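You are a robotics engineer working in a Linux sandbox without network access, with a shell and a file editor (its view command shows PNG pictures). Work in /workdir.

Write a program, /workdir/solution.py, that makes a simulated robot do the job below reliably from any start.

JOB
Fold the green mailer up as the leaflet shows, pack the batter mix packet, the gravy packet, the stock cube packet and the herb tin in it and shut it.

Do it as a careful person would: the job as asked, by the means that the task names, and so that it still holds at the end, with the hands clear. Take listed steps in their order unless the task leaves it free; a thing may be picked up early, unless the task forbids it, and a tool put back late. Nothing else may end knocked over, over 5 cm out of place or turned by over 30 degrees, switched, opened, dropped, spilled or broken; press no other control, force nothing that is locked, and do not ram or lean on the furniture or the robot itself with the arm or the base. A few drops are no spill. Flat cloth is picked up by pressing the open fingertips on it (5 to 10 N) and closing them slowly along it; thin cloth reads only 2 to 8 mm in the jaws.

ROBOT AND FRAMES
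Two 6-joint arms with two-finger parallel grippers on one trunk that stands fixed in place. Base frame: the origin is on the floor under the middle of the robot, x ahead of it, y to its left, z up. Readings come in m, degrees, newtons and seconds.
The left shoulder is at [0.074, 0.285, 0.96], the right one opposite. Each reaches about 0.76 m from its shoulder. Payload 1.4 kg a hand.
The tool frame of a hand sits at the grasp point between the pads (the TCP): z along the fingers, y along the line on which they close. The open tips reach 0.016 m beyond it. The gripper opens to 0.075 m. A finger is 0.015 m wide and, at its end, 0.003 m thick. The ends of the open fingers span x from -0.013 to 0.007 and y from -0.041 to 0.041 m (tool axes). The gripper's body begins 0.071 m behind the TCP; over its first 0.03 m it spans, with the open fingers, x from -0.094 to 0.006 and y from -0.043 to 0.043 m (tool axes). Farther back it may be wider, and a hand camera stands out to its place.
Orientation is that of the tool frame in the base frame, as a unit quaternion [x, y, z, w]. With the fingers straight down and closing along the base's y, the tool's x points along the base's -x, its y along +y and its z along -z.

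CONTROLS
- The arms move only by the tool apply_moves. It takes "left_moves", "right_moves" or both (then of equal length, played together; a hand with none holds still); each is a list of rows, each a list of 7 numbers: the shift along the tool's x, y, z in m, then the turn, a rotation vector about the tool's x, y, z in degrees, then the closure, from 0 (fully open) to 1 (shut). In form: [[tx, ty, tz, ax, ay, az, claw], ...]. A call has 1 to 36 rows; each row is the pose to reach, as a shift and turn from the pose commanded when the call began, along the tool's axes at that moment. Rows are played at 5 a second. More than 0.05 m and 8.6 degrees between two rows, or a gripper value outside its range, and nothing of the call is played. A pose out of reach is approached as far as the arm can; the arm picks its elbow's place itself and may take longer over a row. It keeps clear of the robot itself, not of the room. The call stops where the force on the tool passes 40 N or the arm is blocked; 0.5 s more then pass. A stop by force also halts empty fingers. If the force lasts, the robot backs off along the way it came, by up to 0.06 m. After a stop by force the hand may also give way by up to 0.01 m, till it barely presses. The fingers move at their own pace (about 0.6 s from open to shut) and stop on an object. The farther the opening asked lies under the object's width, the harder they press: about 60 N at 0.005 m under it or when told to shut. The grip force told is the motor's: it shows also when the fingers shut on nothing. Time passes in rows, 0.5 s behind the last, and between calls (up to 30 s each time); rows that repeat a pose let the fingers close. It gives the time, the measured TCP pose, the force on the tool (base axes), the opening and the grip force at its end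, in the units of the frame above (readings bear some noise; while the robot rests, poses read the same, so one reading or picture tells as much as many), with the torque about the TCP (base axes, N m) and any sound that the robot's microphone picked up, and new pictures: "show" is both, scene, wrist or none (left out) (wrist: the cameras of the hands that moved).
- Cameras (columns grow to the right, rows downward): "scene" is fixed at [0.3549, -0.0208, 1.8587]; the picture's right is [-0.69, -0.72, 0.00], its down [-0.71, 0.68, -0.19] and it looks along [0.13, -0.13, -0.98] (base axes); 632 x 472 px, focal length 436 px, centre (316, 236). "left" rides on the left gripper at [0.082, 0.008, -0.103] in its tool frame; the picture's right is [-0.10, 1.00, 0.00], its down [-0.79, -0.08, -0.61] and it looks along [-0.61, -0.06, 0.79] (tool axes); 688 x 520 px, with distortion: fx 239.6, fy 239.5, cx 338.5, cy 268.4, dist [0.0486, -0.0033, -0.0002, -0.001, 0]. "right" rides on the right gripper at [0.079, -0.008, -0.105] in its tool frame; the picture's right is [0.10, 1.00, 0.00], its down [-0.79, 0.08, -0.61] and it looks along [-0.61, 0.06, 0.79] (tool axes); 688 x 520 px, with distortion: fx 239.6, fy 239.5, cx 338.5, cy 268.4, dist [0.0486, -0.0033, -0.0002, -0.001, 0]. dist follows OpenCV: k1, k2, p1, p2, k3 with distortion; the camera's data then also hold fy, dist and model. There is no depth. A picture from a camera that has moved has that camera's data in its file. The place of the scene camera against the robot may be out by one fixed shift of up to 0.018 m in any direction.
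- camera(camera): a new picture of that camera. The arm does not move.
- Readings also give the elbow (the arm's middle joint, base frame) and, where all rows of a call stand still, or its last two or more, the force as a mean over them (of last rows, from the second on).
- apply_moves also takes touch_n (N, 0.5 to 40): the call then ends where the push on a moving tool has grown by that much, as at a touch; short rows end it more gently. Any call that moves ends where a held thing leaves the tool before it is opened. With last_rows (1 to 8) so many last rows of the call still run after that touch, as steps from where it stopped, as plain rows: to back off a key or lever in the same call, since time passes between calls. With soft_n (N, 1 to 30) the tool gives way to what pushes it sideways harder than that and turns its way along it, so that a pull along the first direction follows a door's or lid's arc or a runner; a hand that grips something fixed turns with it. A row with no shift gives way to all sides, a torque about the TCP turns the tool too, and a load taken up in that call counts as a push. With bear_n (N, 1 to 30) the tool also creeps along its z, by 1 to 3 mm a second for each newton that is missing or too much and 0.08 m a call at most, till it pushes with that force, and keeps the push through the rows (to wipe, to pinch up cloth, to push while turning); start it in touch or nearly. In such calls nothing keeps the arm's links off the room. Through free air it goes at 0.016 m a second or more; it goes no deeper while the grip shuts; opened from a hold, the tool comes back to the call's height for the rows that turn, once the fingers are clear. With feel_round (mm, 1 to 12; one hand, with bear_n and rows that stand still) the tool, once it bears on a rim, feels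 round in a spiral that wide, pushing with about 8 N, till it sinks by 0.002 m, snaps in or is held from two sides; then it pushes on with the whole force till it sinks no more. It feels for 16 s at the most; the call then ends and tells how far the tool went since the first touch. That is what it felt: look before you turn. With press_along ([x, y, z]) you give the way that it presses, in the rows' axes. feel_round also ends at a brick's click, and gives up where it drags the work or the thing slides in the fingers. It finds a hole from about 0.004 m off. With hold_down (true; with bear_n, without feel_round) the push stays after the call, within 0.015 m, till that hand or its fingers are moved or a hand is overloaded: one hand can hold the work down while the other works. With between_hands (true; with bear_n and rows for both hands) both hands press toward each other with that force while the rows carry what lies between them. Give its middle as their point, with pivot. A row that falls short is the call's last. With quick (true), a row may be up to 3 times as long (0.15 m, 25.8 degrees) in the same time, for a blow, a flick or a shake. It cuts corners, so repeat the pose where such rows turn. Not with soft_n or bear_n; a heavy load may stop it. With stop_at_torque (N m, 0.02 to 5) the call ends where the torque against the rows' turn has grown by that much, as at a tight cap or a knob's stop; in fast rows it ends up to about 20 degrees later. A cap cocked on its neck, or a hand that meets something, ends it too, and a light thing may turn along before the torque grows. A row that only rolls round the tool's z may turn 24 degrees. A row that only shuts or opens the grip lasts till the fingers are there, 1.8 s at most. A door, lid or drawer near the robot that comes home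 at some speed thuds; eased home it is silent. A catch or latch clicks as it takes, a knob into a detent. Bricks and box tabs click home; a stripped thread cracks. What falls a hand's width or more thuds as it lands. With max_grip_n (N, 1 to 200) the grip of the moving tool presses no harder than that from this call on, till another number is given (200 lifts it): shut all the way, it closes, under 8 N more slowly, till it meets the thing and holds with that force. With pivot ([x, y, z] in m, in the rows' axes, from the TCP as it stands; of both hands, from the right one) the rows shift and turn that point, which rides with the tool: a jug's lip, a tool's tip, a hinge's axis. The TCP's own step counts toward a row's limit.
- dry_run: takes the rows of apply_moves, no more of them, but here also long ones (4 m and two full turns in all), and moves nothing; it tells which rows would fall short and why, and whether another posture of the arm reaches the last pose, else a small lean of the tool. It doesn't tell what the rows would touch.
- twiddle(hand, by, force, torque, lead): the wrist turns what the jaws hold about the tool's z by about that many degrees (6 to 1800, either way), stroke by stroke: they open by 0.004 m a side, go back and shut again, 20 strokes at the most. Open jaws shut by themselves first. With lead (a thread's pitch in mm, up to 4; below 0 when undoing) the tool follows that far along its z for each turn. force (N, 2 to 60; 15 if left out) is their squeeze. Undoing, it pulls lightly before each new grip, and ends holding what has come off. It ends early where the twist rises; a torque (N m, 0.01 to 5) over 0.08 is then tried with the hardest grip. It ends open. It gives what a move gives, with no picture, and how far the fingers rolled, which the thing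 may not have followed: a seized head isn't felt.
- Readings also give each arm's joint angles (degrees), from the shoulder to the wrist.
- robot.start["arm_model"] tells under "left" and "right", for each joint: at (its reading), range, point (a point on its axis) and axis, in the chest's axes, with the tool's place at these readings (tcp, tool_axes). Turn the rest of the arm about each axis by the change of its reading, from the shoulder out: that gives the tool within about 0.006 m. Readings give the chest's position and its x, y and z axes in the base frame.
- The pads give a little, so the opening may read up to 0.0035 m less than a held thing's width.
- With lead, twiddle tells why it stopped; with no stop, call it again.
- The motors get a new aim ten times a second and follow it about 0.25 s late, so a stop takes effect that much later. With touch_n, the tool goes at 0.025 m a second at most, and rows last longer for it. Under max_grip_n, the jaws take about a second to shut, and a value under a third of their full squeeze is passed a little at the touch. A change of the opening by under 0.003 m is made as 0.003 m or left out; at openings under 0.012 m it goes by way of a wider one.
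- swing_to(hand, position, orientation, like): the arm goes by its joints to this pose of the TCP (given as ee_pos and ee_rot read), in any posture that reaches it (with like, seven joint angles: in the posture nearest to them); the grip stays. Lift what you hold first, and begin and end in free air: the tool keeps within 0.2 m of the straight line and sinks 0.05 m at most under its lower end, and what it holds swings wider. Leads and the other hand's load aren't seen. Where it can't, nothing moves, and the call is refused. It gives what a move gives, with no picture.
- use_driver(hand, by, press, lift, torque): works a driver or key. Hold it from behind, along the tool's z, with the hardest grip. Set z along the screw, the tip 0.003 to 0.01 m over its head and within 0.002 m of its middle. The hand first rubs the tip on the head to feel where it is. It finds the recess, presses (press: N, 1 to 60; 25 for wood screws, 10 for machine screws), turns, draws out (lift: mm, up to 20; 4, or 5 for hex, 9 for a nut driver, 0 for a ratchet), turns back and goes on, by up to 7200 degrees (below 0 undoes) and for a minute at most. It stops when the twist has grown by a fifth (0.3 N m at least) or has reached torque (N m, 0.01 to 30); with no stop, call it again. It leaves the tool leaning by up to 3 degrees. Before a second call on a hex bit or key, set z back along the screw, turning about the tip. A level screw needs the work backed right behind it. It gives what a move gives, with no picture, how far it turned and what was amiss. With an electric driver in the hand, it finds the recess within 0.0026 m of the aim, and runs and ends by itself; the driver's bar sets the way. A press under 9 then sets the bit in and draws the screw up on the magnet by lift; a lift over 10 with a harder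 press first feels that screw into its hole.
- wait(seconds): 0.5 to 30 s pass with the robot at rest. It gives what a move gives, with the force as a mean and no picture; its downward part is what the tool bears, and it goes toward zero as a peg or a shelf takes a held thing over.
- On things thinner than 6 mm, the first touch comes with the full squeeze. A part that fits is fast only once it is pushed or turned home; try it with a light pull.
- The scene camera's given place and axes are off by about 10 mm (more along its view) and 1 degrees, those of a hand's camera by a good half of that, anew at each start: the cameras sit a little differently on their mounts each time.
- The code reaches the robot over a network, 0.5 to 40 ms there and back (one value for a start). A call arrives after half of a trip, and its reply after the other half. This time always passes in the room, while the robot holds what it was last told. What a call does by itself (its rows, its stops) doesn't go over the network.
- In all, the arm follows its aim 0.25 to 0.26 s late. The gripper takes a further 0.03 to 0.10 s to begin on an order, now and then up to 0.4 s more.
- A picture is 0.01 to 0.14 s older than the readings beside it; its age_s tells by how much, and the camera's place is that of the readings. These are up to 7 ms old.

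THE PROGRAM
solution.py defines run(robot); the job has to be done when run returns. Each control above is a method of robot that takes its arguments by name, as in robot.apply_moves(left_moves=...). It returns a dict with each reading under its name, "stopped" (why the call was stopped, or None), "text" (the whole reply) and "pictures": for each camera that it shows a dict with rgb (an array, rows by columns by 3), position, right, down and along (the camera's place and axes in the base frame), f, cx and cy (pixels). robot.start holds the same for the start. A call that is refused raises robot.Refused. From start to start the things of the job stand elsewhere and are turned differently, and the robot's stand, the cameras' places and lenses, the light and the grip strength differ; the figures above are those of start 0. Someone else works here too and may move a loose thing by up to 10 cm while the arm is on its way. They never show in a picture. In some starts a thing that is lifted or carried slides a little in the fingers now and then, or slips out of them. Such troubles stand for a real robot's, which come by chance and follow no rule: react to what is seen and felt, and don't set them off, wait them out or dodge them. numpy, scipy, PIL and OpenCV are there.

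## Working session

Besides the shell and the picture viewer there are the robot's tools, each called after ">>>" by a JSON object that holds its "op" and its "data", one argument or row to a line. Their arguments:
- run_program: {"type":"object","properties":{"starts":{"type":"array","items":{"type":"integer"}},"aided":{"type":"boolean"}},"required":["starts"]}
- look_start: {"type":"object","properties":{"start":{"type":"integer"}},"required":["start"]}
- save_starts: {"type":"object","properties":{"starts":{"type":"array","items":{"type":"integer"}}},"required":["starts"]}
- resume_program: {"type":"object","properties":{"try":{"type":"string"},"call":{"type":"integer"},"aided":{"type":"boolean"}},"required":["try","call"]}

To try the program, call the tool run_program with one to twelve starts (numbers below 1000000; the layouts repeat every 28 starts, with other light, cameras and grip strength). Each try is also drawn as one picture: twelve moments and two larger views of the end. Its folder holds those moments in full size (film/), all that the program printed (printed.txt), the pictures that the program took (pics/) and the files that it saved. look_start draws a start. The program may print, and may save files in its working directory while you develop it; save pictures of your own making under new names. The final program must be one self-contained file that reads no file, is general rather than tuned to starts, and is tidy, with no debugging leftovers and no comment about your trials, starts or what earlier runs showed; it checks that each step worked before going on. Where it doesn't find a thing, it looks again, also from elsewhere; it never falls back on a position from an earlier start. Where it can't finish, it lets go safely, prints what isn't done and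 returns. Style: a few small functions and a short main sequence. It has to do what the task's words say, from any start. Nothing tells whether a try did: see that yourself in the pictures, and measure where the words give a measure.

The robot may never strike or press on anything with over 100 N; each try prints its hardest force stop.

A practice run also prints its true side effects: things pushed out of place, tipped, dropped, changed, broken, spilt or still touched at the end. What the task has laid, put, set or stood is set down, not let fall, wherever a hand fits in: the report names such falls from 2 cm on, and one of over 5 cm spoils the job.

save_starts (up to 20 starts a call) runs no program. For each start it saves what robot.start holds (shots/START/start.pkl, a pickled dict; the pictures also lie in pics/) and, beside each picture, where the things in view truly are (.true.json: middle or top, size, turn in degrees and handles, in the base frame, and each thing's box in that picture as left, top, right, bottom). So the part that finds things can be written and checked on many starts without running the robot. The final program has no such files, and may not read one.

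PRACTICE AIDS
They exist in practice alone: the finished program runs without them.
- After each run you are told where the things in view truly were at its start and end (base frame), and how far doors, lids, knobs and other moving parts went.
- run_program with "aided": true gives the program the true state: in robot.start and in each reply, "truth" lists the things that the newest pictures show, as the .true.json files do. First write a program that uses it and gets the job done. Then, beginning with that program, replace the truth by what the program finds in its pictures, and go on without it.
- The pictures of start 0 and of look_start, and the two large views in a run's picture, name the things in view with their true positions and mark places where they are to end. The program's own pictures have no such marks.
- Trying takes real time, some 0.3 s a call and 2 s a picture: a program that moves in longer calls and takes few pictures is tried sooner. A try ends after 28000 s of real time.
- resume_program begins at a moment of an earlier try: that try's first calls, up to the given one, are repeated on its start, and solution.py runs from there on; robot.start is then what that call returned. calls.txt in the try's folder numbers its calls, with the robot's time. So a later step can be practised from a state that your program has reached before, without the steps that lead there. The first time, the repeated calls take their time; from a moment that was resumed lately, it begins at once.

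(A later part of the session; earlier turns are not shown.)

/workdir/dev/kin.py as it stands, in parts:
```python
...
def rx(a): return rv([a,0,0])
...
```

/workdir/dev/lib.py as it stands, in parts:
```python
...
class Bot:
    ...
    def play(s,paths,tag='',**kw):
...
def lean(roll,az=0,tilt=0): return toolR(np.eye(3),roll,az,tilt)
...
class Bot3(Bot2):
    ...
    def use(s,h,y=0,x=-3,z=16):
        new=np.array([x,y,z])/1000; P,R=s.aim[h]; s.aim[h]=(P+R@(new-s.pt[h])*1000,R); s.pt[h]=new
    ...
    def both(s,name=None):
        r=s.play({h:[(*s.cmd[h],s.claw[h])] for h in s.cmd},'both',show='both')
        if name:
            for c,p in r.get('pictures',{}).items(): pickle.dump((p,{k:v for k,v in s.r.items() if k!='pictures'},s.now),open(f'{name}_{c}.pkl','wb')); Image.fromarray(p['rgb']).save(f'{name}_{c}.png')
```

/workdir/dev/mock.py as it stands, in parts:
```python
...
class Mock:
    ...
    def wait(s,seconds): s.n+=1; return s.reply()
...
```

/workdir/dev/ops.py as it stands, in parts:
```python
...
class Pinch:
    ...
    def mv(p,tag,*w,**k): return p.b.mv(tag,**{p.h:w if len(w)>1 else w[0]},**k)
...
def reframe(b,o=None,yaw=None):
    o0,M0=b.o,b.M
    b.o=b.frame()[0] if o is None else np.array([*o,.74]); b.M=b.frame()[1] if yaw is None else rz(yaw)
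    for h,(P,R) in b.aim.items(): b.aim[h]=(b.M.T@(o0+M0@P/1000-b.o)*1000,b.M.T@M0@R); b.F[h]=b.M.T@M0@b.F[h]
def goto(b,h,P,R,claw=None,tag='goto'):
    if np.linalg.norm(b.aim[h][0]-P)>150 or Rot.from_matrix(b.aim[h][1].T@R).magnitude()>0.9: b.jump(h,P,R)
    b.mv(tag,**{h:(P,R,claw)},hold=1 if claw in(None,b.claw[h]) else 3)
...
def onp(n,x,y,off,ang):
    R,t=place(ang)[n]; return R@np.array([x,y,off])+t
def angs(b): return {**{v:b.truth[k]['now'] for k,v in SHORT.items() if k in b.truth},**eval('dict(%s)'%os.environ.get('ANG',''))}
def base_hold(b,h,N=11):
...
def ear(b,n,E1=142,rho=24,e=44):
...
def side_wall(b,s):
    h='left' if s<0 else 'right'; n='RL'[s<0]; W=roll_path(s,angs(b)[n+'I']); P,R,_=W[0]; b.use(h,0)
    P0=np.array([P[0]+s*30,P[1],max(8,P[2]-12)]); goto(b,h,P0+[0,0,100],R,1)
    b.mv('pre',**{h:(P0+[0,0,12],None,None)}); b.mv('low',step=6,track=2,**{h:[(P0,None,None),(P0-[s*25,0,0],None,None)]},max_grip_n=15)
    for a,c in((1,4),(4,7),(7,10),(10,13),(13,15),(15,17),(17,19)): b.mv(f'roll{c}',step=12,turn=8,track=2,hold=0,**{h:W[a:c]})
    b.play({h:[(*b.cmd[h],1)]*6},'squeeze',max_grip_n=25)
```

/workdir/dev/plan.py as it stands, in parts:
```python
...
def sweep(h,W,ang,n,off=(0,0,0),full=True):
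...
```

```bash
cd /workdir; cat dev/mock.py dev/sh2.sh; cat >> dev/ops.py <<'E'
def grip_front(b,h,F=84,N=6,X=60,tilt=25):
    s=-1 if h=='left' else 1; A=angs(b); b.use(h,0)
    def pose(F): return onp('F',s*X,-66.5-40,0,{'F':F}),rx(90-F)@lean(90+90*s,90+90*s,tilt)
    P,R=pose(A['F']); goto(b,h,P+[0,0,90],R,.5); b.mv('down',step=15,track=3,**{h:(P,R,None)})
    b.play({h:[(*b.cmd[h],1)]*6},'close',max_grip_n=50)
    b.mv('set',fstep=3,**{h:(*pose(F),None,(0,0,-N))})
def let_go(b,h,up=90):
    b.mv('unload',fstep=6,hold=0,**{h:(None,None,None,(0,0,0))}); b.play({h:[(*b.cmd[h],.6)]*3},'open')
    b.mv('up',**{h:(b.aim[h][0]+[0,0,up],None,None)})
def carry(b,h,o,yaw=-90):
    P,R=b.aim[h]; F=b.F[h].copy(); reframe(b,o,yaw)
    b.mv('carry',step=12,turn=3,track=2,fstep=4,**{h:[(None,None,None,(0,0,-1)),(P,R,None,(0,0,-1)),(P,R,None,F)]})
E
cat > solution.py <<'E'
import sys,time; sys.path.insert(0,'/workdir/dev')
from ops import *
@guard
def run(robot):
    b=Bot3(robot,'/workdir/runs/046_start21/st/191.pkl')
    b.mv(left=((-170,-10,170),lean(140,12,35),1),right=((200,-40,150),lean(160,170,35),1)); b.both()
    grip_front(b,'right'); carry(b,'right',(.38,.164)); b.both('s1'); reframe(b)
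    ear(b,'LFe',152); ear(b,'LBe',152); b.mv(left=((-170,-10,170),lean(140,12,35),1)); b.both('s2')
    let_go(b,'right'); b.mv(right=((200,-40,150),lean(160,170,35),1)); reframe(b)
    grip_front(b,'left'); b.both(); reframe(b); ear(b,'RFe',152); ear(b,'RBe',152); b.mv(right=((220,-20,150),lean(90,180,35),1)); b.both('s3')
E
ANG=F=81,B=75,RI=22 python3 dev/mock.py 21 /workdir/runs/046_start21/st/r191.pkl; grep '!\|EXC' /tmp/mock/log.txt | cut -c1-200 | head
```

```text
"""offline kinematic check of solution.py: python3 dev/mock.py START"""
import sys,os,pickle,json,runpy,numpy as np
sys.path.insert(0,'/workdir/dev')
from kin import *
class Mock:
    class Refused(Exception): pass
    def __init__(s,st):
        s.start=pickle.load(open(f'/workdir/shots/{st}/start.pkl','rb'))
        s.truth=json.load(open(f'/workdir/shots/{st}/pics/000_scene.true.json'))['things']; s.start['truth']=s.truth
        if len(sys.argv)>2:
            s.start.update(pickle.load(open(sys.argv[2],'rb'))); s.truth=s.start['truth']
        s.q={h:q6(s.start,h) for h in('left','right')}; s.P={h:fk(h,s.q[h]) for h in s.q}; s.c={h:0 for h in s.q}; s.t=0; s.n=0
    def reply(s):
        r=dict(s.start); r['clock']=s.t
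        for h in s.q:
            p,R=fk(h,s.q[h]); r[h+'_ee_pos']=list(p); r[h+'_ee_rot']=list(Rot.from_matrix(R).as_quat()); r[h+'_joint angles']=list(np.insert(s.q[h],2,0)); r[h+'_finger_gap']=0.075*(1-s.c[h])
        return r
    def apply_moves(s,**kw):
        s.n+=1
        for h in s.q:
            rows=kw.get(h+'_moves')
            if rows is None: continue
            assert 1<=len(rows)<=36
            p0,R0=s.P[h]; worst=0
            for row in rows:
                p,R=p0+R0@np.array(row[:3]),R0@rv(row[3:6])
                if np.linalg.norm(p-s.P[h][0])>0.05*(3 if kw.get('quick') else 1) or Rot.from_matrix(R.T@s.P[h][1]).magnitude()>np.radians(8.6*(3 if kw.get('quick') else 1)): print('ROW TOO LONG',s.n,h)
                assert 0<=row[6]<=1
                s.q[h],e=ik(h,p,R,s.q[h]); s.P[h]=(p,R); s.c[h]=row[6]
                if e>worst: worst=e; wq=s.q[h]
            if worst>0.001: print('short',s.n,h,round(worst,4),wq.round())
        s.t+=0.5+0.2*len(rows or kw.get('left_moves')); return s.reply()
    def swing_to(s,hand,position,orientation,like=None):
        s.n+=1; s.P[hand]=(np.array(position),Rot.from_quat(orientation).as_matrix()); s.q[hand],e=ik(hand,*s.P[hand],None if like is None else np.delete(like,2))
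        if e>0.001: print('swing short',s.n,hand,round(e,4),s.q[hand].round())
        return s.reply()
    def wait(s,seconds): s.n+=1; return s.reply()
    def camera(s,camera): s.n+=1; return {'pictures':{camera:s.start['pictures'][camera]},'truth':s.truth}
os.makedirs('/tmp/mock',exist_ok=True); os.chdir('/tmp/mock')
if os.path.exists('log.txt'): os.remove('log.txt')
m=Mock(int(sys.argv[1])); runpy.run_path('/workdir/solution.py')['run'](m); print('mock done',m.n,'calls',round(m.t),'s')
R=$(ls -d /workdir/runs/* | tail -1); echo $R; grep -v ' jump \| over \| low \| settle \| unload \| lat ' $R/log.txt | sed -E 's/ [A-Za-z]+=-?[01](\.[0-9])?\b( |$)/ /g; s/ [A-Za-z]+=-?[01](\.[0-9])?\b( |$)/ /g; s/ [A-Za-z]+=-?[01](\.[0-9])?\b( |$)/ /g; s/ r\([-0-9 ]*\) F/ F/g' | cut -c1-260 | awk '/PLATFORM|SHORT/{n++; if(n>4) next} {print}' | tail -n ${1:-200}
mock done 67 calls 76 s
   PLATFORM! left [-148.  -96.   60.] 0.007
   PLATFORM! left [-144.  -96.   41.] 0.006
   PLATFORM! left [-141.  -96.   21.] 0.007
   PLATFORM! left [-141.  -96.   21.] 0.007
   GAP! 0
```

```bash
cd /workdir; cat solution.py; tail -22 dev/ops.py | head -3; grep -B2 -A2 'GAP' /tmp/mock/log.txt | cut -c1-170; cat dev/col.py
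```

```text
import sys,time; sys.path.insert(0,'/workdir/dev')
from ops import *
@guard
def run(robot):
    b=Bot3(robot,'/workdir/runs/046_start21/st/191.pkl')
    b.mv(left=((-170,-10,170),lean(140,12,35),1),right=((200,-40,150),lean(160,170,35),1)); b.both()
    grip_front(b,'right'); carry(b,'right',(.38,.164)); b.both('s1'); reframe(b)
    ear(b,'LFe',152); ear(b,'LBe',152); b.mv(left=((-170,-10,170),lean(140,12,35),1)); b.both('s2')
    let_go(b,'right'); b.mv(right=((200,-40,150),lean(160,170,35),1)); reframe(b)
    grip_front(b,'left'); b.both(); reframe(b); ear(b,'RFe',152); ear(b,'RBe',152); b.mv(right=((220,-20,150),lean(90,180,35),1)); b.both('s3')
    for th in np.arange(0,91,10): pt(th,phi0+th/90*max(15,60-phi0),np.interp(th+phi0,[22,110],[45,22]),np.interp(th,[30,90],[0,55]))
    p1=phi0+max(15,60-phi0)
    for phi in np.linspace(p1,180,10)[1:]: pt(90,phi,np.interp(phi,[100,175],[22,0]),np.interp(phi,[90,110,135,160,180],[66,62,48,31,16]))
#216 pre | l(-135 92.3 10.1) e(5 -6 -8) r(-1 -1 0) F(-1 2 -1) g0 | M(0 0 2 y0 t0) LW=24.9 RW=0.3 RFe=-0.6 LBe=-0.7 RBe=-1.4 LT=0.5 RT=0.4 LI=62.2 RI=21.8  
#219 ear90 | l(-97 30.2 35.5) e(0 0 0) r(0 0 0) F(-1 2 -1) g0 | M(0 0 2 y0 t0) LW=24.9 RW=0.3 RFe=-0.6 LBe=-0.7 RBe=-1.4 LT=0.5 RT=0.4 LI=62.2 RI=21.8  
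   GAP! 0
#221 ear | l(-68 48.9 26.9) e(0 0 -4) r(-1 0 0) F(-1 2 -1) g0 | M(0 0 2 y0 t0) LW=24.9 RW=0.3 RFe=-0.6 LBe=-0.7 RBe=-1.4 LT=0.5 RT=0.4 LI=62.2 RI=21.8  
#222 wait | l(-68 48.9 26.9) e(0 0 -4) r(-1 0 0) F(-1 2 -1) g0 | r(71 -50.7 17.5) e(15 -12 -24) r(-3 -4 0) F(0 0 -1) g0 | M(0 0 2 y0 t0) LW=24.9 RW=0.3 RFe=-0.6 LBe=-0.7 
import pickle
from kin import *
CAP,XC=pickle.load(open('/workdir/dev/caps.pkl','rb'))
def frames(h,q):
    P,A,tcp=chain(h); R=np.eye(3); t=np.zeros(3); out=[]
    for i in range(6):
        Ri=rod(A[i],np.radians(q[i]-Q0[i])); t=t+R@(P[i]-Ri@P[i]); R=R@Ri; out.append((R,R@P[i]+t))
    out[5]=(R@DOWN,R@tcp+t); return out
def segs(h,q,c):
    Fr=frames(h,q); A=[];B=[];r=[]
    for k,(l,_,_,_,f) in enumerate(CAP):
        a,b,rr=XC[7*k:7*k+3],XC[7*k+3:7*k+6],XC[7*k+6]; R,t=Fr[l]
        for s in ((1,-1) if f else (1 if h=='left' else -1,)):
            m=np.array([1,s,1]); o=np.array([0,f*s*0.0375*(1-c),0]); A.append(t+R@(a*m+o)); B.append(t+R@(b*m+o)); r.append(rr)
    return np.array(A),np.array(B),np.array(r)
def segdist(a,b,c,d):
    u=(b-a)[:,None]; v=(d-c)[None]; w=a[:,None]-c[None]
    A=(u*u).sum(-1)+1e-12;Bq=(u*v).sum(-1);C=(v*v).sum(-1)+1e-12;Dq=(u*w).sum(-1);E=(v*w).sum(-1)
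    s=np.clip((Bq*E-C*Dq)/(A*C-Bq*Bq+1e-14),0,1); t=np.clip((Bq*s+E)/C,0,1); s=np.clip((Bq*t-Dq)/A,0,1)
    return np.linalg.norm(w+s[...,None]*u-t[...,None]*v,axis=-1)
def gap(ql,qr,cl=1,cr=1):
    a,b,r=segs('left',ql,cl); c,d,r2=segs('right',qr,cr); return (segdist(a,b,c,d)-r[:,None]-r2).min()
```

```bash
cd /workdir; sed -i "s/grip_front(b,'right');/grip_front(b,'right',X=85,tilt=33);/; s/grip_front(b,'left');/grip_front(b,'left',X=65,tilt=25);/" solution.py; ANG=F=81,B=75,RI=22 python3 dev/mock.py 21 /workdir/runs/046_start21/st/r191.pkl; grep '!\|EXC' /tmp/mock/log.txt | cut -c1-200 | head
```

```text
mock done 67 calls 76 s
   PLATFORM! left [-148.  -96.   60.] 0.007
   PLATFORM! left [-144.  -96.   41.] 0.006
   PLATFORM! left [-141.  -96.   21.] 0.007
   PLATFORM! left [-141.  -96.   21.] 0.007
```

>>> {"op": "resume_program", "data": {
  "try": "046_start21",
  "call": 191,
  "aided": true
}}

```text
start 21: the program ran to its end; ended at 323 s after 2 calls; force stops 0; side effects: none; picture: runs/049_start21/film.png
truly, at the start (base frame, m): green mailer middle [0.414, 0.092, 0.741], turned -101.0 degrees; batter mix packet middle [0.533, -0.244, 0.755], turned -33.0 degrees; green mailer inside top [0.418, 0.091, 0.743], turned -101.0 degrees; gravy packet middle [0.489, -0.304, 0.754], turned -38.0 degrees; stock cube packet middle [0.445, -0.363, 0.753], turned -34.0 degrees; herb tin middle [0.401, -0.423, 0.754], turned -39.0 degrees; green mailer right front ear middle [0.291, -0.021, 0.741], turned to -0.0 degrees (shut 90.0, open 0.0); green mailer front wall middle [0.317, 0.112, 0.741], turned to 0.0 degrees (shut 90.0, open 0.0); green mailer right outer wall middle [0.386, -0.046, 0.741], turned to 0.0 degrees (shut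 90.0, open 0.0); green mailer right wall top middle [0.378, -0.081, 0.741], turned to 0.0 degrees (shut 90.0, open 0.0); green mailer right inner wall middle [0.371, -0.116, 0.741], turned to 0.0 degrees (shut 90.0, open 0.0); green mailer right back ear middle [0.483, -0.06, 0.741], turned to 0.0 degrees (shut 90.0, open 0.0); small steel tray middle [0.469, -0.331, 0.746], turned -36.0 degrees; green mailer left front ear middle [0.345, 0.243, 0.741], turned to -0.0 degrees (shut 90.0, open 0.0); green mailer back wall middle [0.511, 0.072, 0.741], turned to -0.0 degrees (shut 90.0, open 0.0); green mailer left outer wall middle [0.442, 0.23, 0.741], turned to 0.0 degrees (shut 90.0, open 0.0)
truly, at the end (base frame, m): green mailer middle [0.341, 0.164, 0.742], turned -83.0 degrees; batter mix packet middle [0.533, -0.244, 0.755], turned -33.0 degrees; green mailer inside top [0.345, 0.164, 0.743], turned -83.0 degrees; gravy packet middle [0.489, -0.304, 0.754], turned -38.0 degrees; stock cube packet middle [0.445, -0.363, 0.753], turned -34.0 degrees; herb tin middle [0.401, -0.423, 0.754], turned -39.0 degrees; green mailer left lid wing middle [0.419, 0.293, 0.87], turned to 24.9 degrees (shut 90.0, open 0.0); green mailer right inner wall middle [0.367, -0.045, 0.754], turned to 21.8 degrees (shut 90.0, open 0.0); green mailer right front ear middle [0.286, 0.021, 0.772], turned to -0.6 degrees (shut 90.0, open 0.0); green mailer left inner wall middle [0.317, 0.357, 0.77], turned to 62.2 degrees (shut 90.0, open 0.0); green mailer right wall top middle [0.363, -0.012, 0.742], turned to 0.4 degrees (shut 90.0, open 0.0); green mailer left front ear middle [0.253, 0.289, 0.772], turned to -0.7 degrees (shut 90.0, open 0.0); green mailer right lid wing middle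 [0.458, 0.056, 0.868], turned to 0.3 degrees (shut 90.0, open 0.0); green mailer right outer wall middle [0.358, 0.024, 0.742], turned to -0.0 degrees (shut 90.0, open 0.0); green mailer left wall top middle [0.319, 0.339, 0.742], turned to 0.5 degrees (shut 90.0, open 0.0); green mailer left back ear middle [0.4, 0.307, 0.771], turned to -0.7 degrees (shut 90.0, open 0.0)
truly, parts that move: green mailer right front ear turns from 90 (shut) to 0 (open) degrees: -0 at the start, -0.6 to -0 on the way, -0.6 at the end; green mailer front wall turns from 90 (shut) to 0 (open) degrees: 0 at the start, 0 to 0 on the way, 0 at the end; green mailer right outer wall turns from 90 (shut) to 0 (open) degrees: 0 at the start, 0 to 0 on the way, -0 at the end; green mailer right wall top turns from 90 (shut) to 0 (open) degrees: 0 at the start, 0 to 0.4 on the way, 0.4 at the end; green mailer right inner wall turns from 90 (shut) to 0 (open) degrees: 0 at the start, 0 to 21.8 on the way, 21.8 at the end; green mailer right back ear turns from 90 (shut) to 0 (open) degrees: 0 at the start, -1.4 to 0 on the way, -1.4 at the end; green mailer left front ear turns from 90 (shut) to 0 (open) degrees: -0 at the start, -0.7 to -0 on the way, -0.7 at the end; green mailer back wall turns from 90 (shut) to 0 (open) degrees: -0 at the start, -0 to -0 on the way, -0 at the end
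```

```bash
cd /workdir; bash dev/sh2.sh | cut -c1-210
```

```text
/workdir/runs/049_start21
#192  | l(-169 -8.9 169.4) e(1 1 -1) F(-1 1 -1) g0 | r(199 -38.9 150.5) e(-1 1 1) F(0 2 0) g0 | M(0 0 2 y0 t0) LW=24.9 LI=62.2 RI=21.8  
#193 both | l(-169 -9.7 169.2) e(1 0 -1) F(0 1 0) g0 | r(199 -38.8 150.4) e(-1 1 0) F(0 2 1) g0 | M(0 0 2 y0 t0) LW=24.9 LI=62.2 RI=21.8  
EXC KeyError('F') [('run', 7), ('grip_front', 130)]
```

```bash
cd /workdir; python3 - <<'E'
s=open('dev/ops.py').read()
s=s.replace("def angs(b): return {**{v:","def angs(b): return {**getattr(b,'A0',{}),**{v:")
open('dev/ops.py','w').write(s)
s=open('solution.py').read()
s=s.replace("191.pkl')","191.pkl'); b.A0=dict(F=81,B=75)")
open('solution.py','w').write(s)
E
```

```text
(no output)
```

>>> {"op": "resume_program", "data": {
  "try": "046_start21",
  "call": 191,
  "aided": true
}}

```text
start 21: the program ran to its end; ended at 421 s after 67 calls; force stops 0; side effects: kit box front is still touched; picture: runs/050_start21/film.png
truly, at the start (base frame, m): green mailer middle [0.414, 0.092, 0.741], turned -101.0 degrees; batter mix packet middle [0.533, -0.244, 0.755], turned -33.0 degrees; green mailer inside top [0.418, 0.091, 0.743], turned -101.0 degrees; gravy packet middle [0.489, -0.304, 0.754], turned -38.0 degrees; stock cube packet middle [0.445, -0.363, 0.753], turned -34.0 degrees; herb tin middle [0.401, -0.423, 0.754], turned -39.0 degrees; green mailer right front ear middle [0.291, -0.021, 0.741], turned to -0.0 degrees (shut 90.0, open 0.0); green mailer front wall middle [0.317, 0.112, 0.741], turned to 0.0 degrees (shut 90.0, open 0.0); green mailer right outer wall middle [0.386, -0.046, 0.741], turned to 0.0 degrees (shut 90.0, open 0.0); green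 mailer right wall top middle [0.378, -0.081, 0.741], turned to 0.0 degrees (shut 90.0, open 0.0); green mailer right inner wall middle [0.371, -0.116, 0.741], turned to 0.0 degrees (shut 90.0, open 0.0); green mailer right back ear middle [0.483, -0.06, 0.741], turned to 0.0 degrees (shut 90.0, open 0.0); small steel tray middle [0.469, -0.331, 0.746], turned -36.0 degrees; green mailer left front ear middle [0.345, 0.243, 0.741], turned to -0.0 degrees (shut 90.0, open 0.0); green mailer back wall middle [0.511, 0.072, 0.741], turned to -0.0 degrees (shut 90.0, open 0.0); green mailer left outer wall middle [0.442, 0.23, 0.741], turned to 0.0 degrees (shut 90.0, open 0.0)
truly, at the end (base frame, m): green mailer middle [0.38, 0.162, 0.741], turned -91.0 degrees; batter mix packet middle [0.533, -0.244, 0.755], turned -33.0 degrees; green mailer inside top [0.384, 0.162, 0.743], turned -91.0 degrees; gravy packet middle [0.489, -0.304, 0.754], turned -38.0 degrees; stock cube packet middle [0.445, -0.363, 0.753], turned -34.0 degrees; herb tin middle [0.401, -0.423, 0.754], turned -39.0 degrees; green mailer left front ear middle [0.342, 0.267, 0.776], turned to 92.2 degrees (shut 90.0, open 0.0); green mailer front wall middle [0.31, 0.164, 0.774], turned to 83.8 degrees (shut 90.0, open 0.0); green mailer left outer wall middle [0.383, 0.303, 0.742], turned to 0.3 degrees (shut 90.0, open 0.0); green mailer left wall top middle [0.384, 0.339, 0.742], turned to -0.7 degrees (shut 90.0, open 0.0); green mailer right inner wall middle [0.375, -0.047, 0.754], turned to 21.8 degrees (shut 90.0, open 0.0); green mailer left inner wall middle [0.385, 0.363, 0.766], turned to 50.9 degrees (shut 90.0, open 0.0); green mailer right wall top middle [0.376, -0.015, 0.742],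 turned to 0.4 degrees (shut 90.0, open 0.0); green mailer left back ear middle [0.466, 0.295, 0.768], turned to -1.3 degrees (shut 90.0, open 0.0); green mailer right front ear middle [0.337, 0.056, 0.776], turned to 85.1 degrees (shut 90.0, open 0.0); green mailer back wall middle [0.463, 0.16, 0.769], turned to 59.0 degrees (shut 90.0, open 0.0)
truly, parts that move: green mailer right front ear turns from 90 (shut) to 0 (open) degrees: -0 at the start, -0.6 to 147.6 on the way, 85.1 at the end; green mailer front wall turns from 90 (shut) to 0 (open) degrees: 0 at the start, 0 to 85.7 on the way, 83.8 at the end; green mailer right outer wall turns from 90 (shut) to 0 (open) degrees: 0 at the start, 0 to 0.1 on the way, 0 at the end; green mailer right wall top turns from 90 (shut) to 0 (open) degrees: 0 at the start, 0 to 0.4 on the way, 0.4 at the end; green mailer right inner wall turns from 90 (shut) to 0 (open) degrees: 0 at the start, 0 to 21.8 on the way, 21.8 at the end; green mailer right back ear turns from 90 (shut) to 0 (open) degrees: 0 at the start, -1.4 to 151.9 on the way, 88 at the end; green mailer left front ear turns from 90 (shut) to 0 (open) degrees: -0 at the start, -0.7 to 159.8 on the way, 92.2 at the end; green mailer back wall turns from 90 (shut) to 0 (open) degrees: -0 at the start, -0 to 73 on the way, 59 at the end
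```

```bash
cd /workdir; bash dev/sh2.sh | cut -c1-210
```

```text
/workdir/runs/050_start21
#192  | l(-169 -8.9 169.4) e(1 1 -1) F(-1 1 -1) g0 | r(199 -38.9 150.5) e(-1 1 1) F(0 2 0) g0 | M(0 0 2 y0 t0) LW=24.9 LI=62.2 RI=21.8  
#193 both | l(-169 -9.7 169.2) e(1 0 -1) F(0 1 0) g0 | r(199 -38.8 150.4) e(-1 1 0) F(0 2 1) g0 | M(0 0 2 y0 t0) LW=24.9 LI=62.2 RI=21.8  
#194 goto | r(89 -77.4 125.7) e(4 -5 -5) F(1 -1 0) g37 | M(0 0 2 y0 t0) F=81.1 LW=24.9 LI=62.2 RI=21.8  
#197 down | r(83 -71.6 43.0) e(-2 1 2) F(0 -1 0) g37 | M(0 0 2 y0 t0) F=81.1 B=73 LW=24.9 LI=62.2 RI=21.8  
#198 close | r(82 -71.3 42.9) e(-3 1 2) F(-1 0 1) g3 | M(-1 4 2 y1 t0) F=80.4 B=71.7 LW=24.9 LI=62.2 RI=21.8  
#199 set | r(85 -69.1 41.8) e(0 2 1) F(0 -2 7) g3 | M(-1 4 2 y1 t0) F=82.8 B=71.7 LW=24.9 LI=62.2 RI=21.8  
#203 carry | r(86 -76.8 41.2) e(1 -6 0) F(2 -3 9) g3 | M(-1 -8 2 y1 t0) F=85.2 B=69.4 LW=24.8 LI=62.2 RI=21.8  
#204 both | l(-167 -69.4 169.2) e(1 0 -1) F(0 1 0) g0 | r(86 -76.8 41.2) e(1 -6 0) F(1 -2 10) g3 | M(-1 -8 2 y1 t0) F=85.2 B=69.4 LW=24.8 LI=62.2 RI=21.8  
#205 goto | l(-155 -93.9 122.5) e(-1 1 1) F(-1 1 0) g0 | M(0 0 2 y0 t0) F=85.3 LI=62.2 RI=21.8  
#206 pre | l(-141 -96.1 22.4) e(0 -1 -1) F(0 1 2) g0 | M(0 0 2 y0 t0) F=85.4 LI=62.2 RI=21.8  
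#209 ear90 | l(-100 -20.0 27.7) e(-3 5 -1) F(-1 1 0) g0 | M(2 4 2 y-2 t0) F=85.6 LFe=104.9 LI=62.2 RI=21.8  
#211 ear | l(-67 -39.9 29.9) e(1 4 2) F(-1 1 0) g0 | M(2 4 2 y-2 t0) F=85.6 LFe=159.8 LI=62.2 RI=21.8  
#212 wait | l(-66 -39.6 30.0) e(2 4 2) F(-1 2 1) g0 | r(86 -69.0 41.5) e(1 -5 0) F(1 -3 8) g3 | M(2 4 2 y-2 t0) F=85.6 LFe=159.4 LI=62.2 RI=21.8  
#213 back | l(-128 -25.1 102.2) e(1 2 -1) F(0 0 0) g0 | M(2 4 2 y-2 t0) F=85.6 LW=24.8 LFe=92.3 LI=62.2 RI=21.8  
#215 goto | l(-190 85.5 99.3) e(-2 -1 2) F(1 -2 0) g0 | M(2 4 2 y-2 t0) F=85.7 LW=24.8 LI=62.2 RI=21.8  
#216 pre | l(-138 88.7 14.3) e(3 -11 0) F(-1 -2 2) g0 | M(3 6 2 y-2 t0) F=85.6 LW=24.8 LFe=92.3 LBe=-7.7 LI=56.5  
#219 ear90 | l(-96 33.5 39.2) e(1 -1 0) F(-1 1 -2) g0 | M(3 5 2 y-2 t0) F=85.6 B=58.6 LFe=92.3 LI=50.9  
#221 ear | l(-72 51.0 31.1) e(-4 -1 -2) F(-1 -1 1) g0 | M(3 5 2 y-2 t0) F=85.6 B=58.6 LFe=92.3 LI=50.9  
#222 wait | l(-74 51.9 31.2) e(-5 0 -2) F(-2 0 2) g0 | r(86 -68.3 41.3) e(1 -4 0) F(2 -3 10) g3 | M(3 5 2 y-2 t0) F=85.6 B=58.6 LFe=92.3 LI=50.9  
#223 back | l(-139 14.6 103.8) e(-1 2 0) F(2 -1 0) g0 | M(3 5 2 y-2 t0) F=85.6 LW=24.8 LFe=92.3 LI=50.9  
#224  | l(-170 -10.8 168.6) e(0 -1 -1) F(1 -2 -1) g0 | M(3 5 2 y-2 t0) F=85.6 LW=24.8 LFe=92.3 LI=50.9 RI=21.8  
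#225 both | l(-170 -12.2 169.1) e(0 -2 -1) F(1 -1 0) g0 | r(86 -68.3 41.2) e(1 -4 0) F(0 -2 10) g3 | M(3 5 2 y-2 t0) F=85.6 B=58.6 LW=24.8 LFe=92.3 LI=50.9 RI=21.8  
#227 open | r(84 -68.2 43.7) e(-1 -4 2) F(-1 0 0) g30 | M(3 5 2 y-2 t0) F=81.5 B=58.6 LW=24.8 LFe=92.3 LI=50.9 RI=21.8  
#228 up | r(87 -64.1 126.6) e(3 0 -5) F(-1 0 -1) g30 | M(3 5 2 y-2 t0) F=81.5 LW=24.8 LFe=92.3 LI=50.9 RI=21.8  
#229  | r(200 -35.3 148.7) e(0 5 -1) F(-1 2 0) g0 | M(3 5 2 y-2 t0) LW=24.8 LFe=92.3 LI=50.9 RI=21.8  
#231 goto | l(-65 -72.4 131.0) e(0 0 0) F(0 2 0) g38 | M(0 0 2 y0 t0) F=81.5 LFe=92.3 LI=50.9 RI=21.8  
#234 down | l(-65 -70.6 40.6) e(0 2 0) F(0 -1 0) g38 | M(0 0 2 y0 t0) F=81.5 B=58.6 LFe=92.3 LI=50.9 RI=21.8  
#235 close | l(-65 -70.5 40.6) e(0 2 0) F(0 0 0) g3 | M(-0 3 2 y0 t0) F=81.3 LFe=92.2 LI=50.9 RI=21.8  
#236 set | l(-66 -69.1 40.7) e(-1 2 -1) F(1 -2 6) g3 | M(-0 3 1 y0 t0) F=83.9 B=58.8 LFe=92.2 LI=50.9 RI=21.8  
#237 both | l(-66 -69.2 40.7) e(-1 1 -1) F(0 -2 8) g3 | r(198 -34.0 148.6) e(0 4 -1) F(-1 2 -1) g0 | M(-0 3 2 y0 t0) F=83.9 B=58.8 LFe=92.2 LI=50.9 RI=21.8  
#238 goto | r(181 -97.5 111.3) e(0 -2 -1) F(-1 1 1) g0 | M(0 0 2 y0 t0) F=83.8 LFe=92.2 LI=50.9 RI=21.8  
#239 pre | r(145 -98.9 18.9) e(5 -4 -4) F(1 -1 0) g0 | M(0 0 2 y0 t0) F=83.8 LFe=92.2 LI=50.9 RI=21.8  
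#242 ear90 | r(101 -22.7 29.3) e(4 3 -1) F(3 -2 0) g0 | M(-1 1 2 y0 t0) F=83.8 LFe=92.2 RFe=102.4 LI=50.9 RI=21.8  
#244 ear | r(64 -40.5 30.2) e(-4 4 2) F(2 0 0) g0 | M(0 0 2 y0 t0) F=83.8 B=58.8 LFe=92.2 RFe=147.6 RI=21.8  
#245 wait | l(-66 -72.2 40.6) e(-1 1 -1) F(1 -1 7) g3 | r(64 -40.0 30.3) e(-5 4 2) F(1 0 0) g0 | M(0 0 2 y0 t0) F=83.8 B=58.8 LFe=92.2 RFe=147.4 RI=21.8  
#246 back | r(145 -26.7 96.0) e(0 1 -2) F(0 0 -1) g0 | M(0 0 2 y0 t0) F=83.7 LFe=92.2 RFe=85.1 LI=50.9 RI=21.8  
#248 goto | r(198 103.5 89.9) e(4 2 2) F(1 -3 1) g0 | M(0 0 2 y0 t0) F=83.8 LFe=92.2 LI=50.9 RI=21.8  
#249 pre | r(143 98.0 4.9) e(2 -3 -3) F(1 -2 2) g0 | M(0 0 2 y0 t0) F=83.8 LFe=92.2 RFe=85.1 RI=21.8  
#252 ear90 | r(96 40.3 41.7) e(-1 -1 -3) F(-1 1 -1) g0 | M(0 0 1 y0 t0) F=83.8 B=65 LFe=92.2 RFe=85.1 RBe=107.3 RI=21.8  
#254 ear | r(68 60.3 38.7) e(-1 3 4) F(2 -2 1) g0 | M(0 0 1 y0 t0) F=83.8 B=59.4 LFe=92.2 RFe=85.1 RBe=151.9  
#255 wait | l(-66 -72.4 40.7) e(-1 1 -1) F(1 -1 6) g3 | r(68 60.6 38.7) e(-1 3 4) F(2 -2 2) g0 | M(0 0 1 y0 t0) F=83.8 B=59 LFe=92.2 RFe=85.1 RBe=151.9  
#256 back | r(145 33.8 111.0) e(-3 6 3) F(-1 1 0) g0 | M(0 0 2 y0 t0) F=83.8 LFe=92.2 RFe=85.1 RBe=88 RI=21.8  
#257  | r(221 -20.4 144.8) e(1 0 -5) F(0 0 -2) g0 | M(0 0 2 y0 t0) F=83.8 B=59 LFe=92.2 RFe=85.1 LI=50.9 RI=21.8  
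#258 both | l(-66 -72.4 40.7) e(-1 1 -1) F(0 -1 6) g3 | r(222 -21.8 144.6) e(2 -2 -5) F(-1 -1 -2) g0 | M(0 0 1 y0 t0) F=83.8 B=59 LFe=92.2 RFe=85.1 LI=50.9 RI=21.8  
```

```bash
cd /workdir; cat > /tmp/t1.py <<'E'
import sys; sys.path.insert(0,'/workdir/dev')
from plan import *
import plan
plan.POSES=((.37,.13),(.38,.163),(.37,.22),(.40,.13),(.40,.22))
pts=[(185,135,70),(146,122,24),(148,88,24),(135,52,33),(103,30,38),(78,42,34),(66,58,30)]
for n,h,s,os_ in(('LBe','left',-1,[(110,10,42)]*3+[(120,35,36),(145,70,38),(160,90,40),(160,90,40)]),
   ('LBe','left',-1,[(90,0,42)]*3+[(110,35,32),(135,75,36),(145,90,40),(145,90,40)]),
   ('RBe','right',1,[(90,180,42)]*3+[(75,150,32),(55,120,36),(45,110,38),(45,110,38)])):
  W=[((s*p[0],p[1],p[2]),lean(*o)) for p,o in zip(pts,os_)]
  print(n,os_[0],os_[-1])
  for B in(58,68,78):
    A=dict(F=84,B=B,LI=62,RI=62,LW=25,LFe=90,RFe=90)
    print(B,*sweep(h,W,A,n))
    print('   ',[sweep(h,W,A,n,off=np.array(o),full=False)[0][-1] for o in((5,0,0),(-5,0,0),(0,5,0),(0,-5,0),(0,0,5),(0,0,-5))])
E
python3 /tmp/t1.py
```

```text
LBe (110, 10, 42) (160, 90, 40)
58 [0, 0, 0, 6, 37, 62, 95, 124, 156] 3 (9, 'LI', 41) [(2, 0), (2, 1), (4, 0), (4, 1), (4, 2)]
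    [158, 153, 160, 151, 153, 159]
68 [0, 0, 0, 0, 29, 60, 95, 126, 160] 3 (9, 'LI', 41) [(2, 0), (2, 1), (4, 0), (4, 1), (4, 2)]
    [162, 157, 165, 155, 158, 162]
78 [0, 0, 0, 0, 20, 56, 96, 129, 165] 3 (9, 'LI', 41) [(2, 0), (2, 1), (4, 0), (4, 1), (4, 2)]
    [166, 163, 171, 159, 163, 166]
LBe (90, 0, 42) (145, 90, 40)
58 [0, 0, 0, 4, 36, 63, 95, 124, 155] 3 (6, 'F/b', 93) [(0, 0), (1, 0), (1, 1), (2, 0), (2, 1), (2, 2), (2, 3), (3, 0), (3, 1), (4, 0), (4, 1), (4, 2), (4, 3), (4, 4)]
    [157, 152, 160, 151, 152, 158]
68 [0, 0, 0, 0, 28, 61, 95, 125, 159] 3 (6, 'F/b', 93) [(0, 0), (1, 0), (1, 1), (2, 0), (2, 1), (2, 2), (2, 3), (3, 0), (3, 1), (4, 0), (4, 1), (4, 2), (4, 3), (4, 4)]
    [161, 156, 165, 154, 157, 161]
78 [0, 0, 0, 0, 19, 57, 95, 128, 165] 3 (1, 'LW/b', 62) [(0, 0), (1, 0), (1, 1), (2, 0), (2, 1), (2, 2), (2, 3), (3, 0), (3, 1), (4, 0), (4, 1), (4, 2), (4, 3), (4, 4)]
    [167, 163, 173, 158, 164, 167]
RBe (90, 180, 42) (45, 110, 38)
58 [0, 0, 0, 4, 35, 62, 94, 123, 154] 3 (11, 'RFe/b', 98) []
    [151, 157, 159, 150, 151, 157]
68 [0, 0, 0, 0, 28, 60, 94, 124, 160] 3 (11, 'RFe/b', 98) []
    [157, 162, 166, 154, 157, 162]
78 [0, 0, 0, 0, 19, 55, 94, 127, 167] 3 (3, 'RW/b', 62) []
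    [164, 168, 174, 160, 165, 168]
```

```bash
cd /workdir; cat >> dev/ops.py <<'E'
def back_ear(b,s):
    h='left' if s<0 else 'right'; b.use(h,0)
    pts=[(185,135,70),(146,122,24),(148,88,24),(135,52,33),(103,30,38),(78,42,34),(67,56,30)]
    os_=[(110,10,42)]*3+[(120,35,36),(145,70,38),(160,90,40),(160,90,40)] if s<0 else [(90,180,42)]*3+[(75,150,32),(55,120,36),(45,110,38),(45,110,38)]
    W=[(np.array([s*p[0],p[1],p[2]],float),lean(*o),1) for p,o in zip(pts,os_)]
    goto(b,h,W[0][0]+[s*10,0,40],W[0][1],1); b.mv('pre',step=20,hold=0,**{h:W[:2]})
    b.mv('ear90',step=14,turn=8,track=3,hold=0,**{h:W[2:5]}); b.mv('ear',step=12,turn=8,track=2,**{h:W[5:]}); b.wait(4)
    b.mv('back',step=20,turn=8,hold=0,**{h:[W[5],(W[4][0]+[s*15,0,5],W[4][1],1),(W[4][0]+[s*25,-35,70],None,1)]})
def hold_back(b,B=87,N=7):
    h='left'; A=angs(b); b.use(h,0)
    def pose(B): return onp('LBe',-105-42,66.5+27,0,{'B':B,'LBe':A['LBe']}),rx(B-87)@lean(90,90,38)
    P,R=pose(A['B']); R=lean(90,90,38); goto(b,h,P-R[:,2]*50+[0,0,30],R,.55); b.mv('down',step=15,track=3,**{h:(P,R,None)})
    b.play({h:[(*b.cmd[h],1)]*6},'close',max_grip_n=8)
    b.mv('raise',step=5,track=2,verbose=True,**{h:[(pose(a)[0],None,None,(0,-2,-4)) for a in np.linspace(A['B'],B,3)[1:]]})
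    b.mv('set',fstep=3,hold=3,max_grip_n=50,**{h:(None,None,None,(0,0,-N))})
E
cat > solution.py <<'E'
import sys,time; sys.path.insert(0,'/workdir/dev')
from ops import *
@guard
def run(robot):
    b=Bot3(robot,'/workdir/runs/050_start21/st/258.pkl'); b.A0=dict(F=84,B=59,LBe=88)
    let_go(b,'left'); b.mv(left=((-170,-10,170),lean(140,12,35),1))
    grip_front(b,'right',X=75,tilt=30); b.both(); reframe(b)
    back_ear(b,-1); b.both('s1'); reframe(b)
    hold_back(b); b.both('s2'); let_go(b,'right'); b.mv(right=((220,-20,150),lean(90,180,35),1)); b.both('s3')
E
ANG=F=81,B=60,RI=22,LBe=88 python3 dev/mock.py 21 /workdir/runs/050_start21/st/r258.pkl; grep -A1 '!\|EXC' /tmp/mock/log.txt | cut -c1-100 | head -20
```

```text
mock done 42 calls 50 s
   IK! left [-195.  135.  110.] 0.032 [-22.  79.  16.  92.  48.  -6.]
#271 jump | l(-204 156.3 103.6) e(-9 21 -6) r(6 2 0) F(0 -1 6) g0 | M(0 0 1 y0 t0) F=83.8 B=59 LFe=9
   IK! left [-195.  135.  110.] 0.032 [-22.  79.  16.  92.  48.  -6.]
   IK! left [-195.  135.  110.] 0.032 [-22.  79.  16.  92.  48.  -6.]
#272 goto | l(-210 171.7 99.5) e(-15 37 -10) r(10 4 0) F(0 -1 6) g0 | M(0 0 1 y0 t0) F=83.8 B=59 LFe
   IK! left [-192.  135.   97.] 0.0018 [-22.  76.  24.  93.  48.  -5.]
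   IK! left [-188.  135.   83.] 0.0 [-21.  75.  29.  88.  48.  -5.]
#273 pre | l(-143 127.0 34.2) e(3 5 10) r(1 0 0) F(0 -1 6) g0 | M(0 0 1 y0 t0) F=83.8 B=59 LFe=92.2 
```

```bash
cd /workdir; python3 - <<'E'
s=open('dev/ops.py').read()
s=s.replace("os_=[(110,10,42)]*3+","os_=[(120,30,46),(110,15,42),(110,12,42)]+").replace("goto(b,h,W[0][0]+[s*10,0,40],W[0][1],1); b.mv('pre',step=20,hold=0,**{h:W[:2]})","goto(b,h,W[0][0]+[s*25,-20,30],W[0][1],1); b.mv('pre',step=20,hold=0,**{h:W[:2]})")
open('dev/ops.py','w').write(s)
E
ANG=F=81,B=60,RI=22,LBe=88 python3 dev/mock.py 21 /workdir/runs/050_start21/st/r258.pkl; grep -A1 '!\|EXC' /tmp/mock/log.txt | cut -c1-100 | head -20
```

```text
mock done 41 calls 51 s
```

>>> {"op": "resume_program", "data": {
  "try": "050_start21",
  "call": 258,
  "aided": true
}}

```text
start 21: the program ran to its end; ended at 484 s after 41 calls; force stops 0; side effects: kit box left back ear is still touched; picture: runs/051_start21/film.png
truly, at the start (base frame, m): green mailer middle [0.414, 0.092, 0.741], turned -101.0 degrees; batter mix packet middle [0.533, -0.244, 0.755], turned -33.0 degrees; green mailer inside top [0.418, 0.091, 0.743], turned -101.0 degrees; gravy packet middle [0.489, -0.304, 0.754], turned -38.0 degrees; stock cube packet middle [0.445, -0.363, 0.753], turned -34.0 degrees; herb tin middle [0.401, -0.423, 0.754], turned -39.0 degrees; green mailer right front ear middle [0.291, -0.021, 0.741], turned to -0.0 degrees (shut 90.0, open 0.0); green mailer front wall middle [0.317, 0.112, 0.741], turned to 0.0 degrees (shut 90.0, open 0.0); green mailer right outer wall middle [0.386, -0.046, 0.741], turned to 0.0 degrees (shut 90.0, open 0.0); green mailer right wall top middle [0.378, -0.081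, 0.741], turned to 0.0 degrees (shut 90.0, open 0.0); green mailer right inner wall middle [0.371, -0.116, 0.741], turned to 0.0 degrees (shut 90.0, open 0.0); green mailer right back ear middle [0.483, -0.06, 0.741], turned to 0.0 degrees (shut 90.0, open 0.0); small steel tray middle [0.469, -0.331, 0.746], turned -36.0 degrees; green mailer left front ear middle [0.345, 0.243, 0.741], turned to -0.0 degrees (shut 90.0, open 0.0); green mailer back wall middle [0.511, 0.072, 0.741], turned to -0.0 degrees (shut 90.0, open 0.0); green mailer left outer wall middle [0.442, 0.23, 0.741], turned to 0.0 degrees (shut 90.0, open 0.0)
truly, at the end (base frame, m): green mailer middle [0.382, 0.162, 0.742], turned -91.0 degrees; batter mix packet middle [0.533, -0.244, 0.755], turned -33.0 degrees; green mailer inside top [0.386, 0.162, 0.743], turned -91.0 degrees; gravy packet middle [0.489, -0.304, 0.754], turned -38.0 degrees; stock cube packet middle [0.445, -0.363, 0.753], turned -34.0 degrees; herb tin middle [0.401, -0.423, 0.754], turned -39.0 degrees; green mailer left back ear middle [0.421, 0.267, 0.774], turned to 89.7 degrees (shut 90.0, open 0.0); green mailer left outer wall middle [0.383, 0.303, 0.742], turned to 0.2 degrees (shut 90.0, open 0.0); green mailer left front ear middle [0.341, 0.266, 0.777], turned to 92.2 degrees (shut 90.0, open 0.0); green mailer left wall top middle [0.384, 0.339, 0.742], turned to -0.7 degrees (shut 90.0, open 0.0); green mailer left inner wall middle [0.384, 0.362, 0.766], turned to 50.9 degrees (shut 90.0, open 0.0); green mailer left lid wing middle [0.445, 0.28, 0.873], turned to 24.8 degrees (shut 90.0, open 0.0); green mailer back wall middle [0.45, 0.161, 0.774], turned to 87.5 degrees (shut 90.0, open 0.0); green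 mailer front wall middle [0.31, 0.163, 0.773], turned to 80.3 degrees (shut 90.0, open 0.0); green mailer right lid wing middle [0.453, 0.04, 0.873], turned to 0.3 degrees (shut 90.0, open 0.0); green mailer right inner wall middle [0.38, -0.048, 0.754], turned to 21.8 degrees (shut 90.0, open 0.0)
truly, parts that move: green mailer right front ear turns from 90 (shut) to 0 (open) degrees: -0 at the start, -0.6 to 147.6 on the way, 74 at the end; green mailer front wall turns from 90 (shut) to 0 (open) degrees: 0 at the start, 0 to 85.7 on the way, 80.3 at the end; green mailer right outer wall turns from 90 (shut) to 0 (open) degrees: 0 at the start, 0 to 0.2 on the way, 0.1 at the end; green mailer right wall top turns from 90 (shut) to 0 (open) degrees: 0 at the start, 0 to 0.4 on the way, 0.4 at the end; green mailer right inner wall turns from 90 (shut) to 0 (open) degrees: 0 at the start, 0 to 21.8 on the way, 21.8 at the end; green mailer right back ear turns from 90 (shut) to 0 (open) degrees: 0 at the start, -1.4 to 151.9 on the way, 87.9 at the end; green mailer left front ear turns from 90 (shut) to 0 (open) degrees: -0 at the start, -0.7 to 159.8 on the way, 92.2 at the end; green mailer back wall turns from 90 (shut) to 0 (open) degrees: -0 at the start, -0 to 87.5 on the way, 87.5 at the end
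```

```bash
cd /workdir; bash dev/sh2.sh | cut -c1-210
```

```text
/workdir/runs/051_start21
#260 open | l(-66 -72.5 40.6) e(-1 1 -1) F(1 -2 0) g30 | M(0 0 1 y0 t0) F=81.8 B=59 LFe=92.2 RFe=85.1 LI=50.9 RI=21.8  
#261 up | l(-65 -74.7 129.8) e(0 -1 -1) F(0 -1 -1) g30 | M(0 0 1 y0 t0) F=81.8 LFe=92.2 RFe=85.1 RBe=88 LI=50.9 RI=21.8  
#262  | l(-169 -13.3 169.4) e(1 -3 -1) F(2 -1 0) g0 | M(0 0 1 y0 t0) LW=24.8 LFe=92.2 RFe=85.1 RBe=88 LI=50.9 RI=21.8  
#264 goto | r(80 -80.2 131.5) e(5 -8 0) F(2 -2 0) g38 | M(0 0 1 y0 t0) F=81.8 LW=24.8 LFe=92.2 RFe=85.1 RBe=88 LI=50.9  
#267 down | r(74 -72.4 39.9) e(-1 0 -1) F(0 -1 0) g38 | M(0 0 1 y0 t0) F=81.8 B=59 LW=24.8 LFe=92.2 RFe=85.1 RBe=88 LI=50.9 RI=21.8  
#268 close | r(74 -70.6 40.0) e(-1 2 -1) F(0 0 1) g2 | M(-0 3 2 y0 t0) F=81.1 B=59.2 LW=24.8 LFe=92.2 RFe=81.4 RBe=87.9 LI=50.9 RI=21.8  
#269 set | r(75 -70.5 38.7) e(0 0 -3) F(3 0 5) g2 | M(-0 3 1 y0 t0) F=83.7 B=59.2 LW=24.8 LFe=92.2 RFe=81.4 RBe=87.9 LI=50.9 RI=21.8  
#270 both | l(-169 -13.2 169.6) e(1 -3 0) F(0 -2 0) g0 | r(75 -70.6 38.6) e(0 0 -3) F(2 -1 7) g2 | M(-0 3 1 y0 t0) F=83.8 B=59.2 LW=24.8 LFe=92.2 RFe=81.4 RBe=87.9 LI=50.9 RI=21.8  
#272 goto | l(-211 108.6 99.8) e(-1 -6 0) F(2 -2 1) g0 | M(0 0 1 y0 t0) F=83.9 LW=24.8 RFe=81.4 RBe=87.9 LI=50.9 RI=21.8  
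#273 pre | l(-144 120.9 21.9) e(2 -1 -2) F(1 -2 0) g0 | M(0 0 1 y0 t0) F=83.9 LW=24.8 RFe=81.4 RBe=87.9 LI=50.9  
#277 ear90 | l(-105 30.6 37.7) e(-2 1 0) F(-2 1 -1) g0 | M(0 -1 1 y0 t0) F=84 LW=24.8 LFe=92.2 RFe=81.4 LBe=97.2 RBe=87.9 LI=50.9  
#280 ear | l(-69 61.2 34.4) e(-2 5 4) F(-1 -2 1) g0 | M(0 -1 1 y0 t0) F=84 B=64.3 LW=24.8 LFe=92.2 RFe=81.4 LBe=160.6  
#281 wait | l(-69 61.2 34.4) e(-2 5 4) F(-1 -2 1) g0 | r(75 -73.5 38.7) e(0 0 -3) F(1 0 7) g2 | M(0 -1 1 y0 t0) F=84 B=64.3 LW=24.8 LFe=92.2 RFe=81.4 LBe=160.6  
#282 back | l(-131 -2.1 110.3) e(-3 3 2) F(0 0 0) g0 | M(0 -1 2 y0 t0) F=84 LW=24.8 LFe=92.2 RFe=81.4 LBe=93.2 RBe=87.9 LI=50.9  
#283 both | l(-129 -7.0 107.7) e(-1 -2 0) F(1 2 -1) g0 | r(75 -73.5 38.7) e(0 0 -3) F(2 -1 6) g2 | M(0 -1 2 y0 t0) F=84 LFe=92.2 RFe=81.4 LBe=93.2 RBe=87.9 LI=50.9  
#285 goto | l(-102 1.0 102.9) e(1 -9 -11) F(0 0 -1) g34 | M(0 0 1 y0 t0) F=84.1 LW=24.8 LFe=92.2 RFe=81.4 LBe=93.2 RBe=87.9 LI=50.9  
#288 down | l(-102 44.5 44.3) e(1 4 0) F(-1 -1 0) g34 | M(0 0 2 y0 t0) F=84.1 B=64.3 LW=24.8 LFe=92.2 RFe=81.4 LBe=93.2 LI=50.9  
#289 close | l(-103 45.9 45.0) e(-1 5 1) F(-1 -1 1) g3 | M(1 1 2 y0 t0) F=84.2 B=64.6 LW=24.8 LFe=92.2 RFe=81.4 LBe=90.2 LI=50.9  
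#290 raise | l(-104 42.1 42.9) e(-1 7 3) F(0 1 5) g3 | M(1 1 1 y0 t0) F=84.1 B=67.4 LW=24.8 LFe=92.2 RFe=81.4 LBe=89.9 LI=50.9  
#291 raise | l(-103 26.9 32.9) e(0 -2 -1) F(0 2 2) g3 | M(0 0 1 y0 t0) F=84.2 LW=24.8 LFe=92.2 RFe=81.4 LBe=89.7 RBe=87.9 LI=50.9  
#292 raise | l(-104 23.8 30.5) e(-1 -2 0) F(-1 3 2) g3 | M(0 0 1 y0 t0) F=84.3 LW=24.8 LFe=92.2 RFe=81.4 LBe=89.7 RBe=87.9 LI=50.9  
#293 set | l(-104 23.6 30.0) e(-1 -2 -1) F(0 -5 11) g2 | M(0 0 1 y0 t0) F=84.2 LW=24.8 LFe=92.2 RFe=81.4 LBe=89.7 RBe=87.9 LI=50.9  
#294 both | l(-104 23.6 30.0) e(-1 -2 -1) F(0 -3 12) g2 | r(75 -72.6 38.7) e(0 0 -3) F(0 -1 5) g2 | M(0 0 1 y0 t0) F=84.2 LW=24.8 LFe=92.2 RFe=81.4 LBe=89.7 RBe=87.9 LI=50.9  
#296 open | r(75 -71.2 40.0) e(0 1 -1) F(0 -1 0) g30 | M(0 0 2 y0 t0) F=81.7 LW=24.8 LFe=92.2 RFe=81.4 LBe=89.7 RBe=87.9 LI=50.9  
#297 up | r(78 -72.7 128.2) e(2 0 -3) F(0 0 -1) g30 | M(0 0 2 y0 t0) F=80.3 B=87.4 LW=24.8 LFe=92.2 RFe=74 LBe=89.7 LI=50.9  
#298  | r(222 -19.3 148.7) e(2 1 -1) F(-1 1 0) g0 | M(0 0 2 y0 t0) F=80.3 B=87.5 LW=24.8 LFe=92.2 LBe=89.7 LI=50.9 RI=21.8  
#299 both | l(-104 23.8 29.9) e(-1 -2 -1) F(-1 -4 10) g2 | r(222 -19.3 148.7) e(2 1 -1) F(-1 2 0) g0 | M(0 0 2 y0 t0) F=80.3 B=87.5 LW=24.8 LFe=92.2 LBe=89.7 LI=50.9 RI=21.8  
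```

```bash
cd /workdir; cat > solution.py <<'E'
import sys,time; sys.path.insert(0,'/workdir/dev')
from ops import *
@guard
def run(robot):
    b=Bot3(robot,'/workdir/runs/051_start21/st/299.pkl'); b.A0=dict(F=81,B=87,LBe=88)
    side_wall(b,1); b.both('s1')
    b.mv('press',fstep=2,hold=2,right=(None,None,None,(0,0,-8))); b.both('s2')
E
ANG=F=81,B=87,RI=22,LBe=88 python3 dev/mock.py 21 /workdir/runs/051_start21/st/r299.pkl; grep -A1 '!\|EXC' /tmp/mock/log.txt | cut -c1-100 | head -20
```

```text
mock done 25 calls 24 s
```

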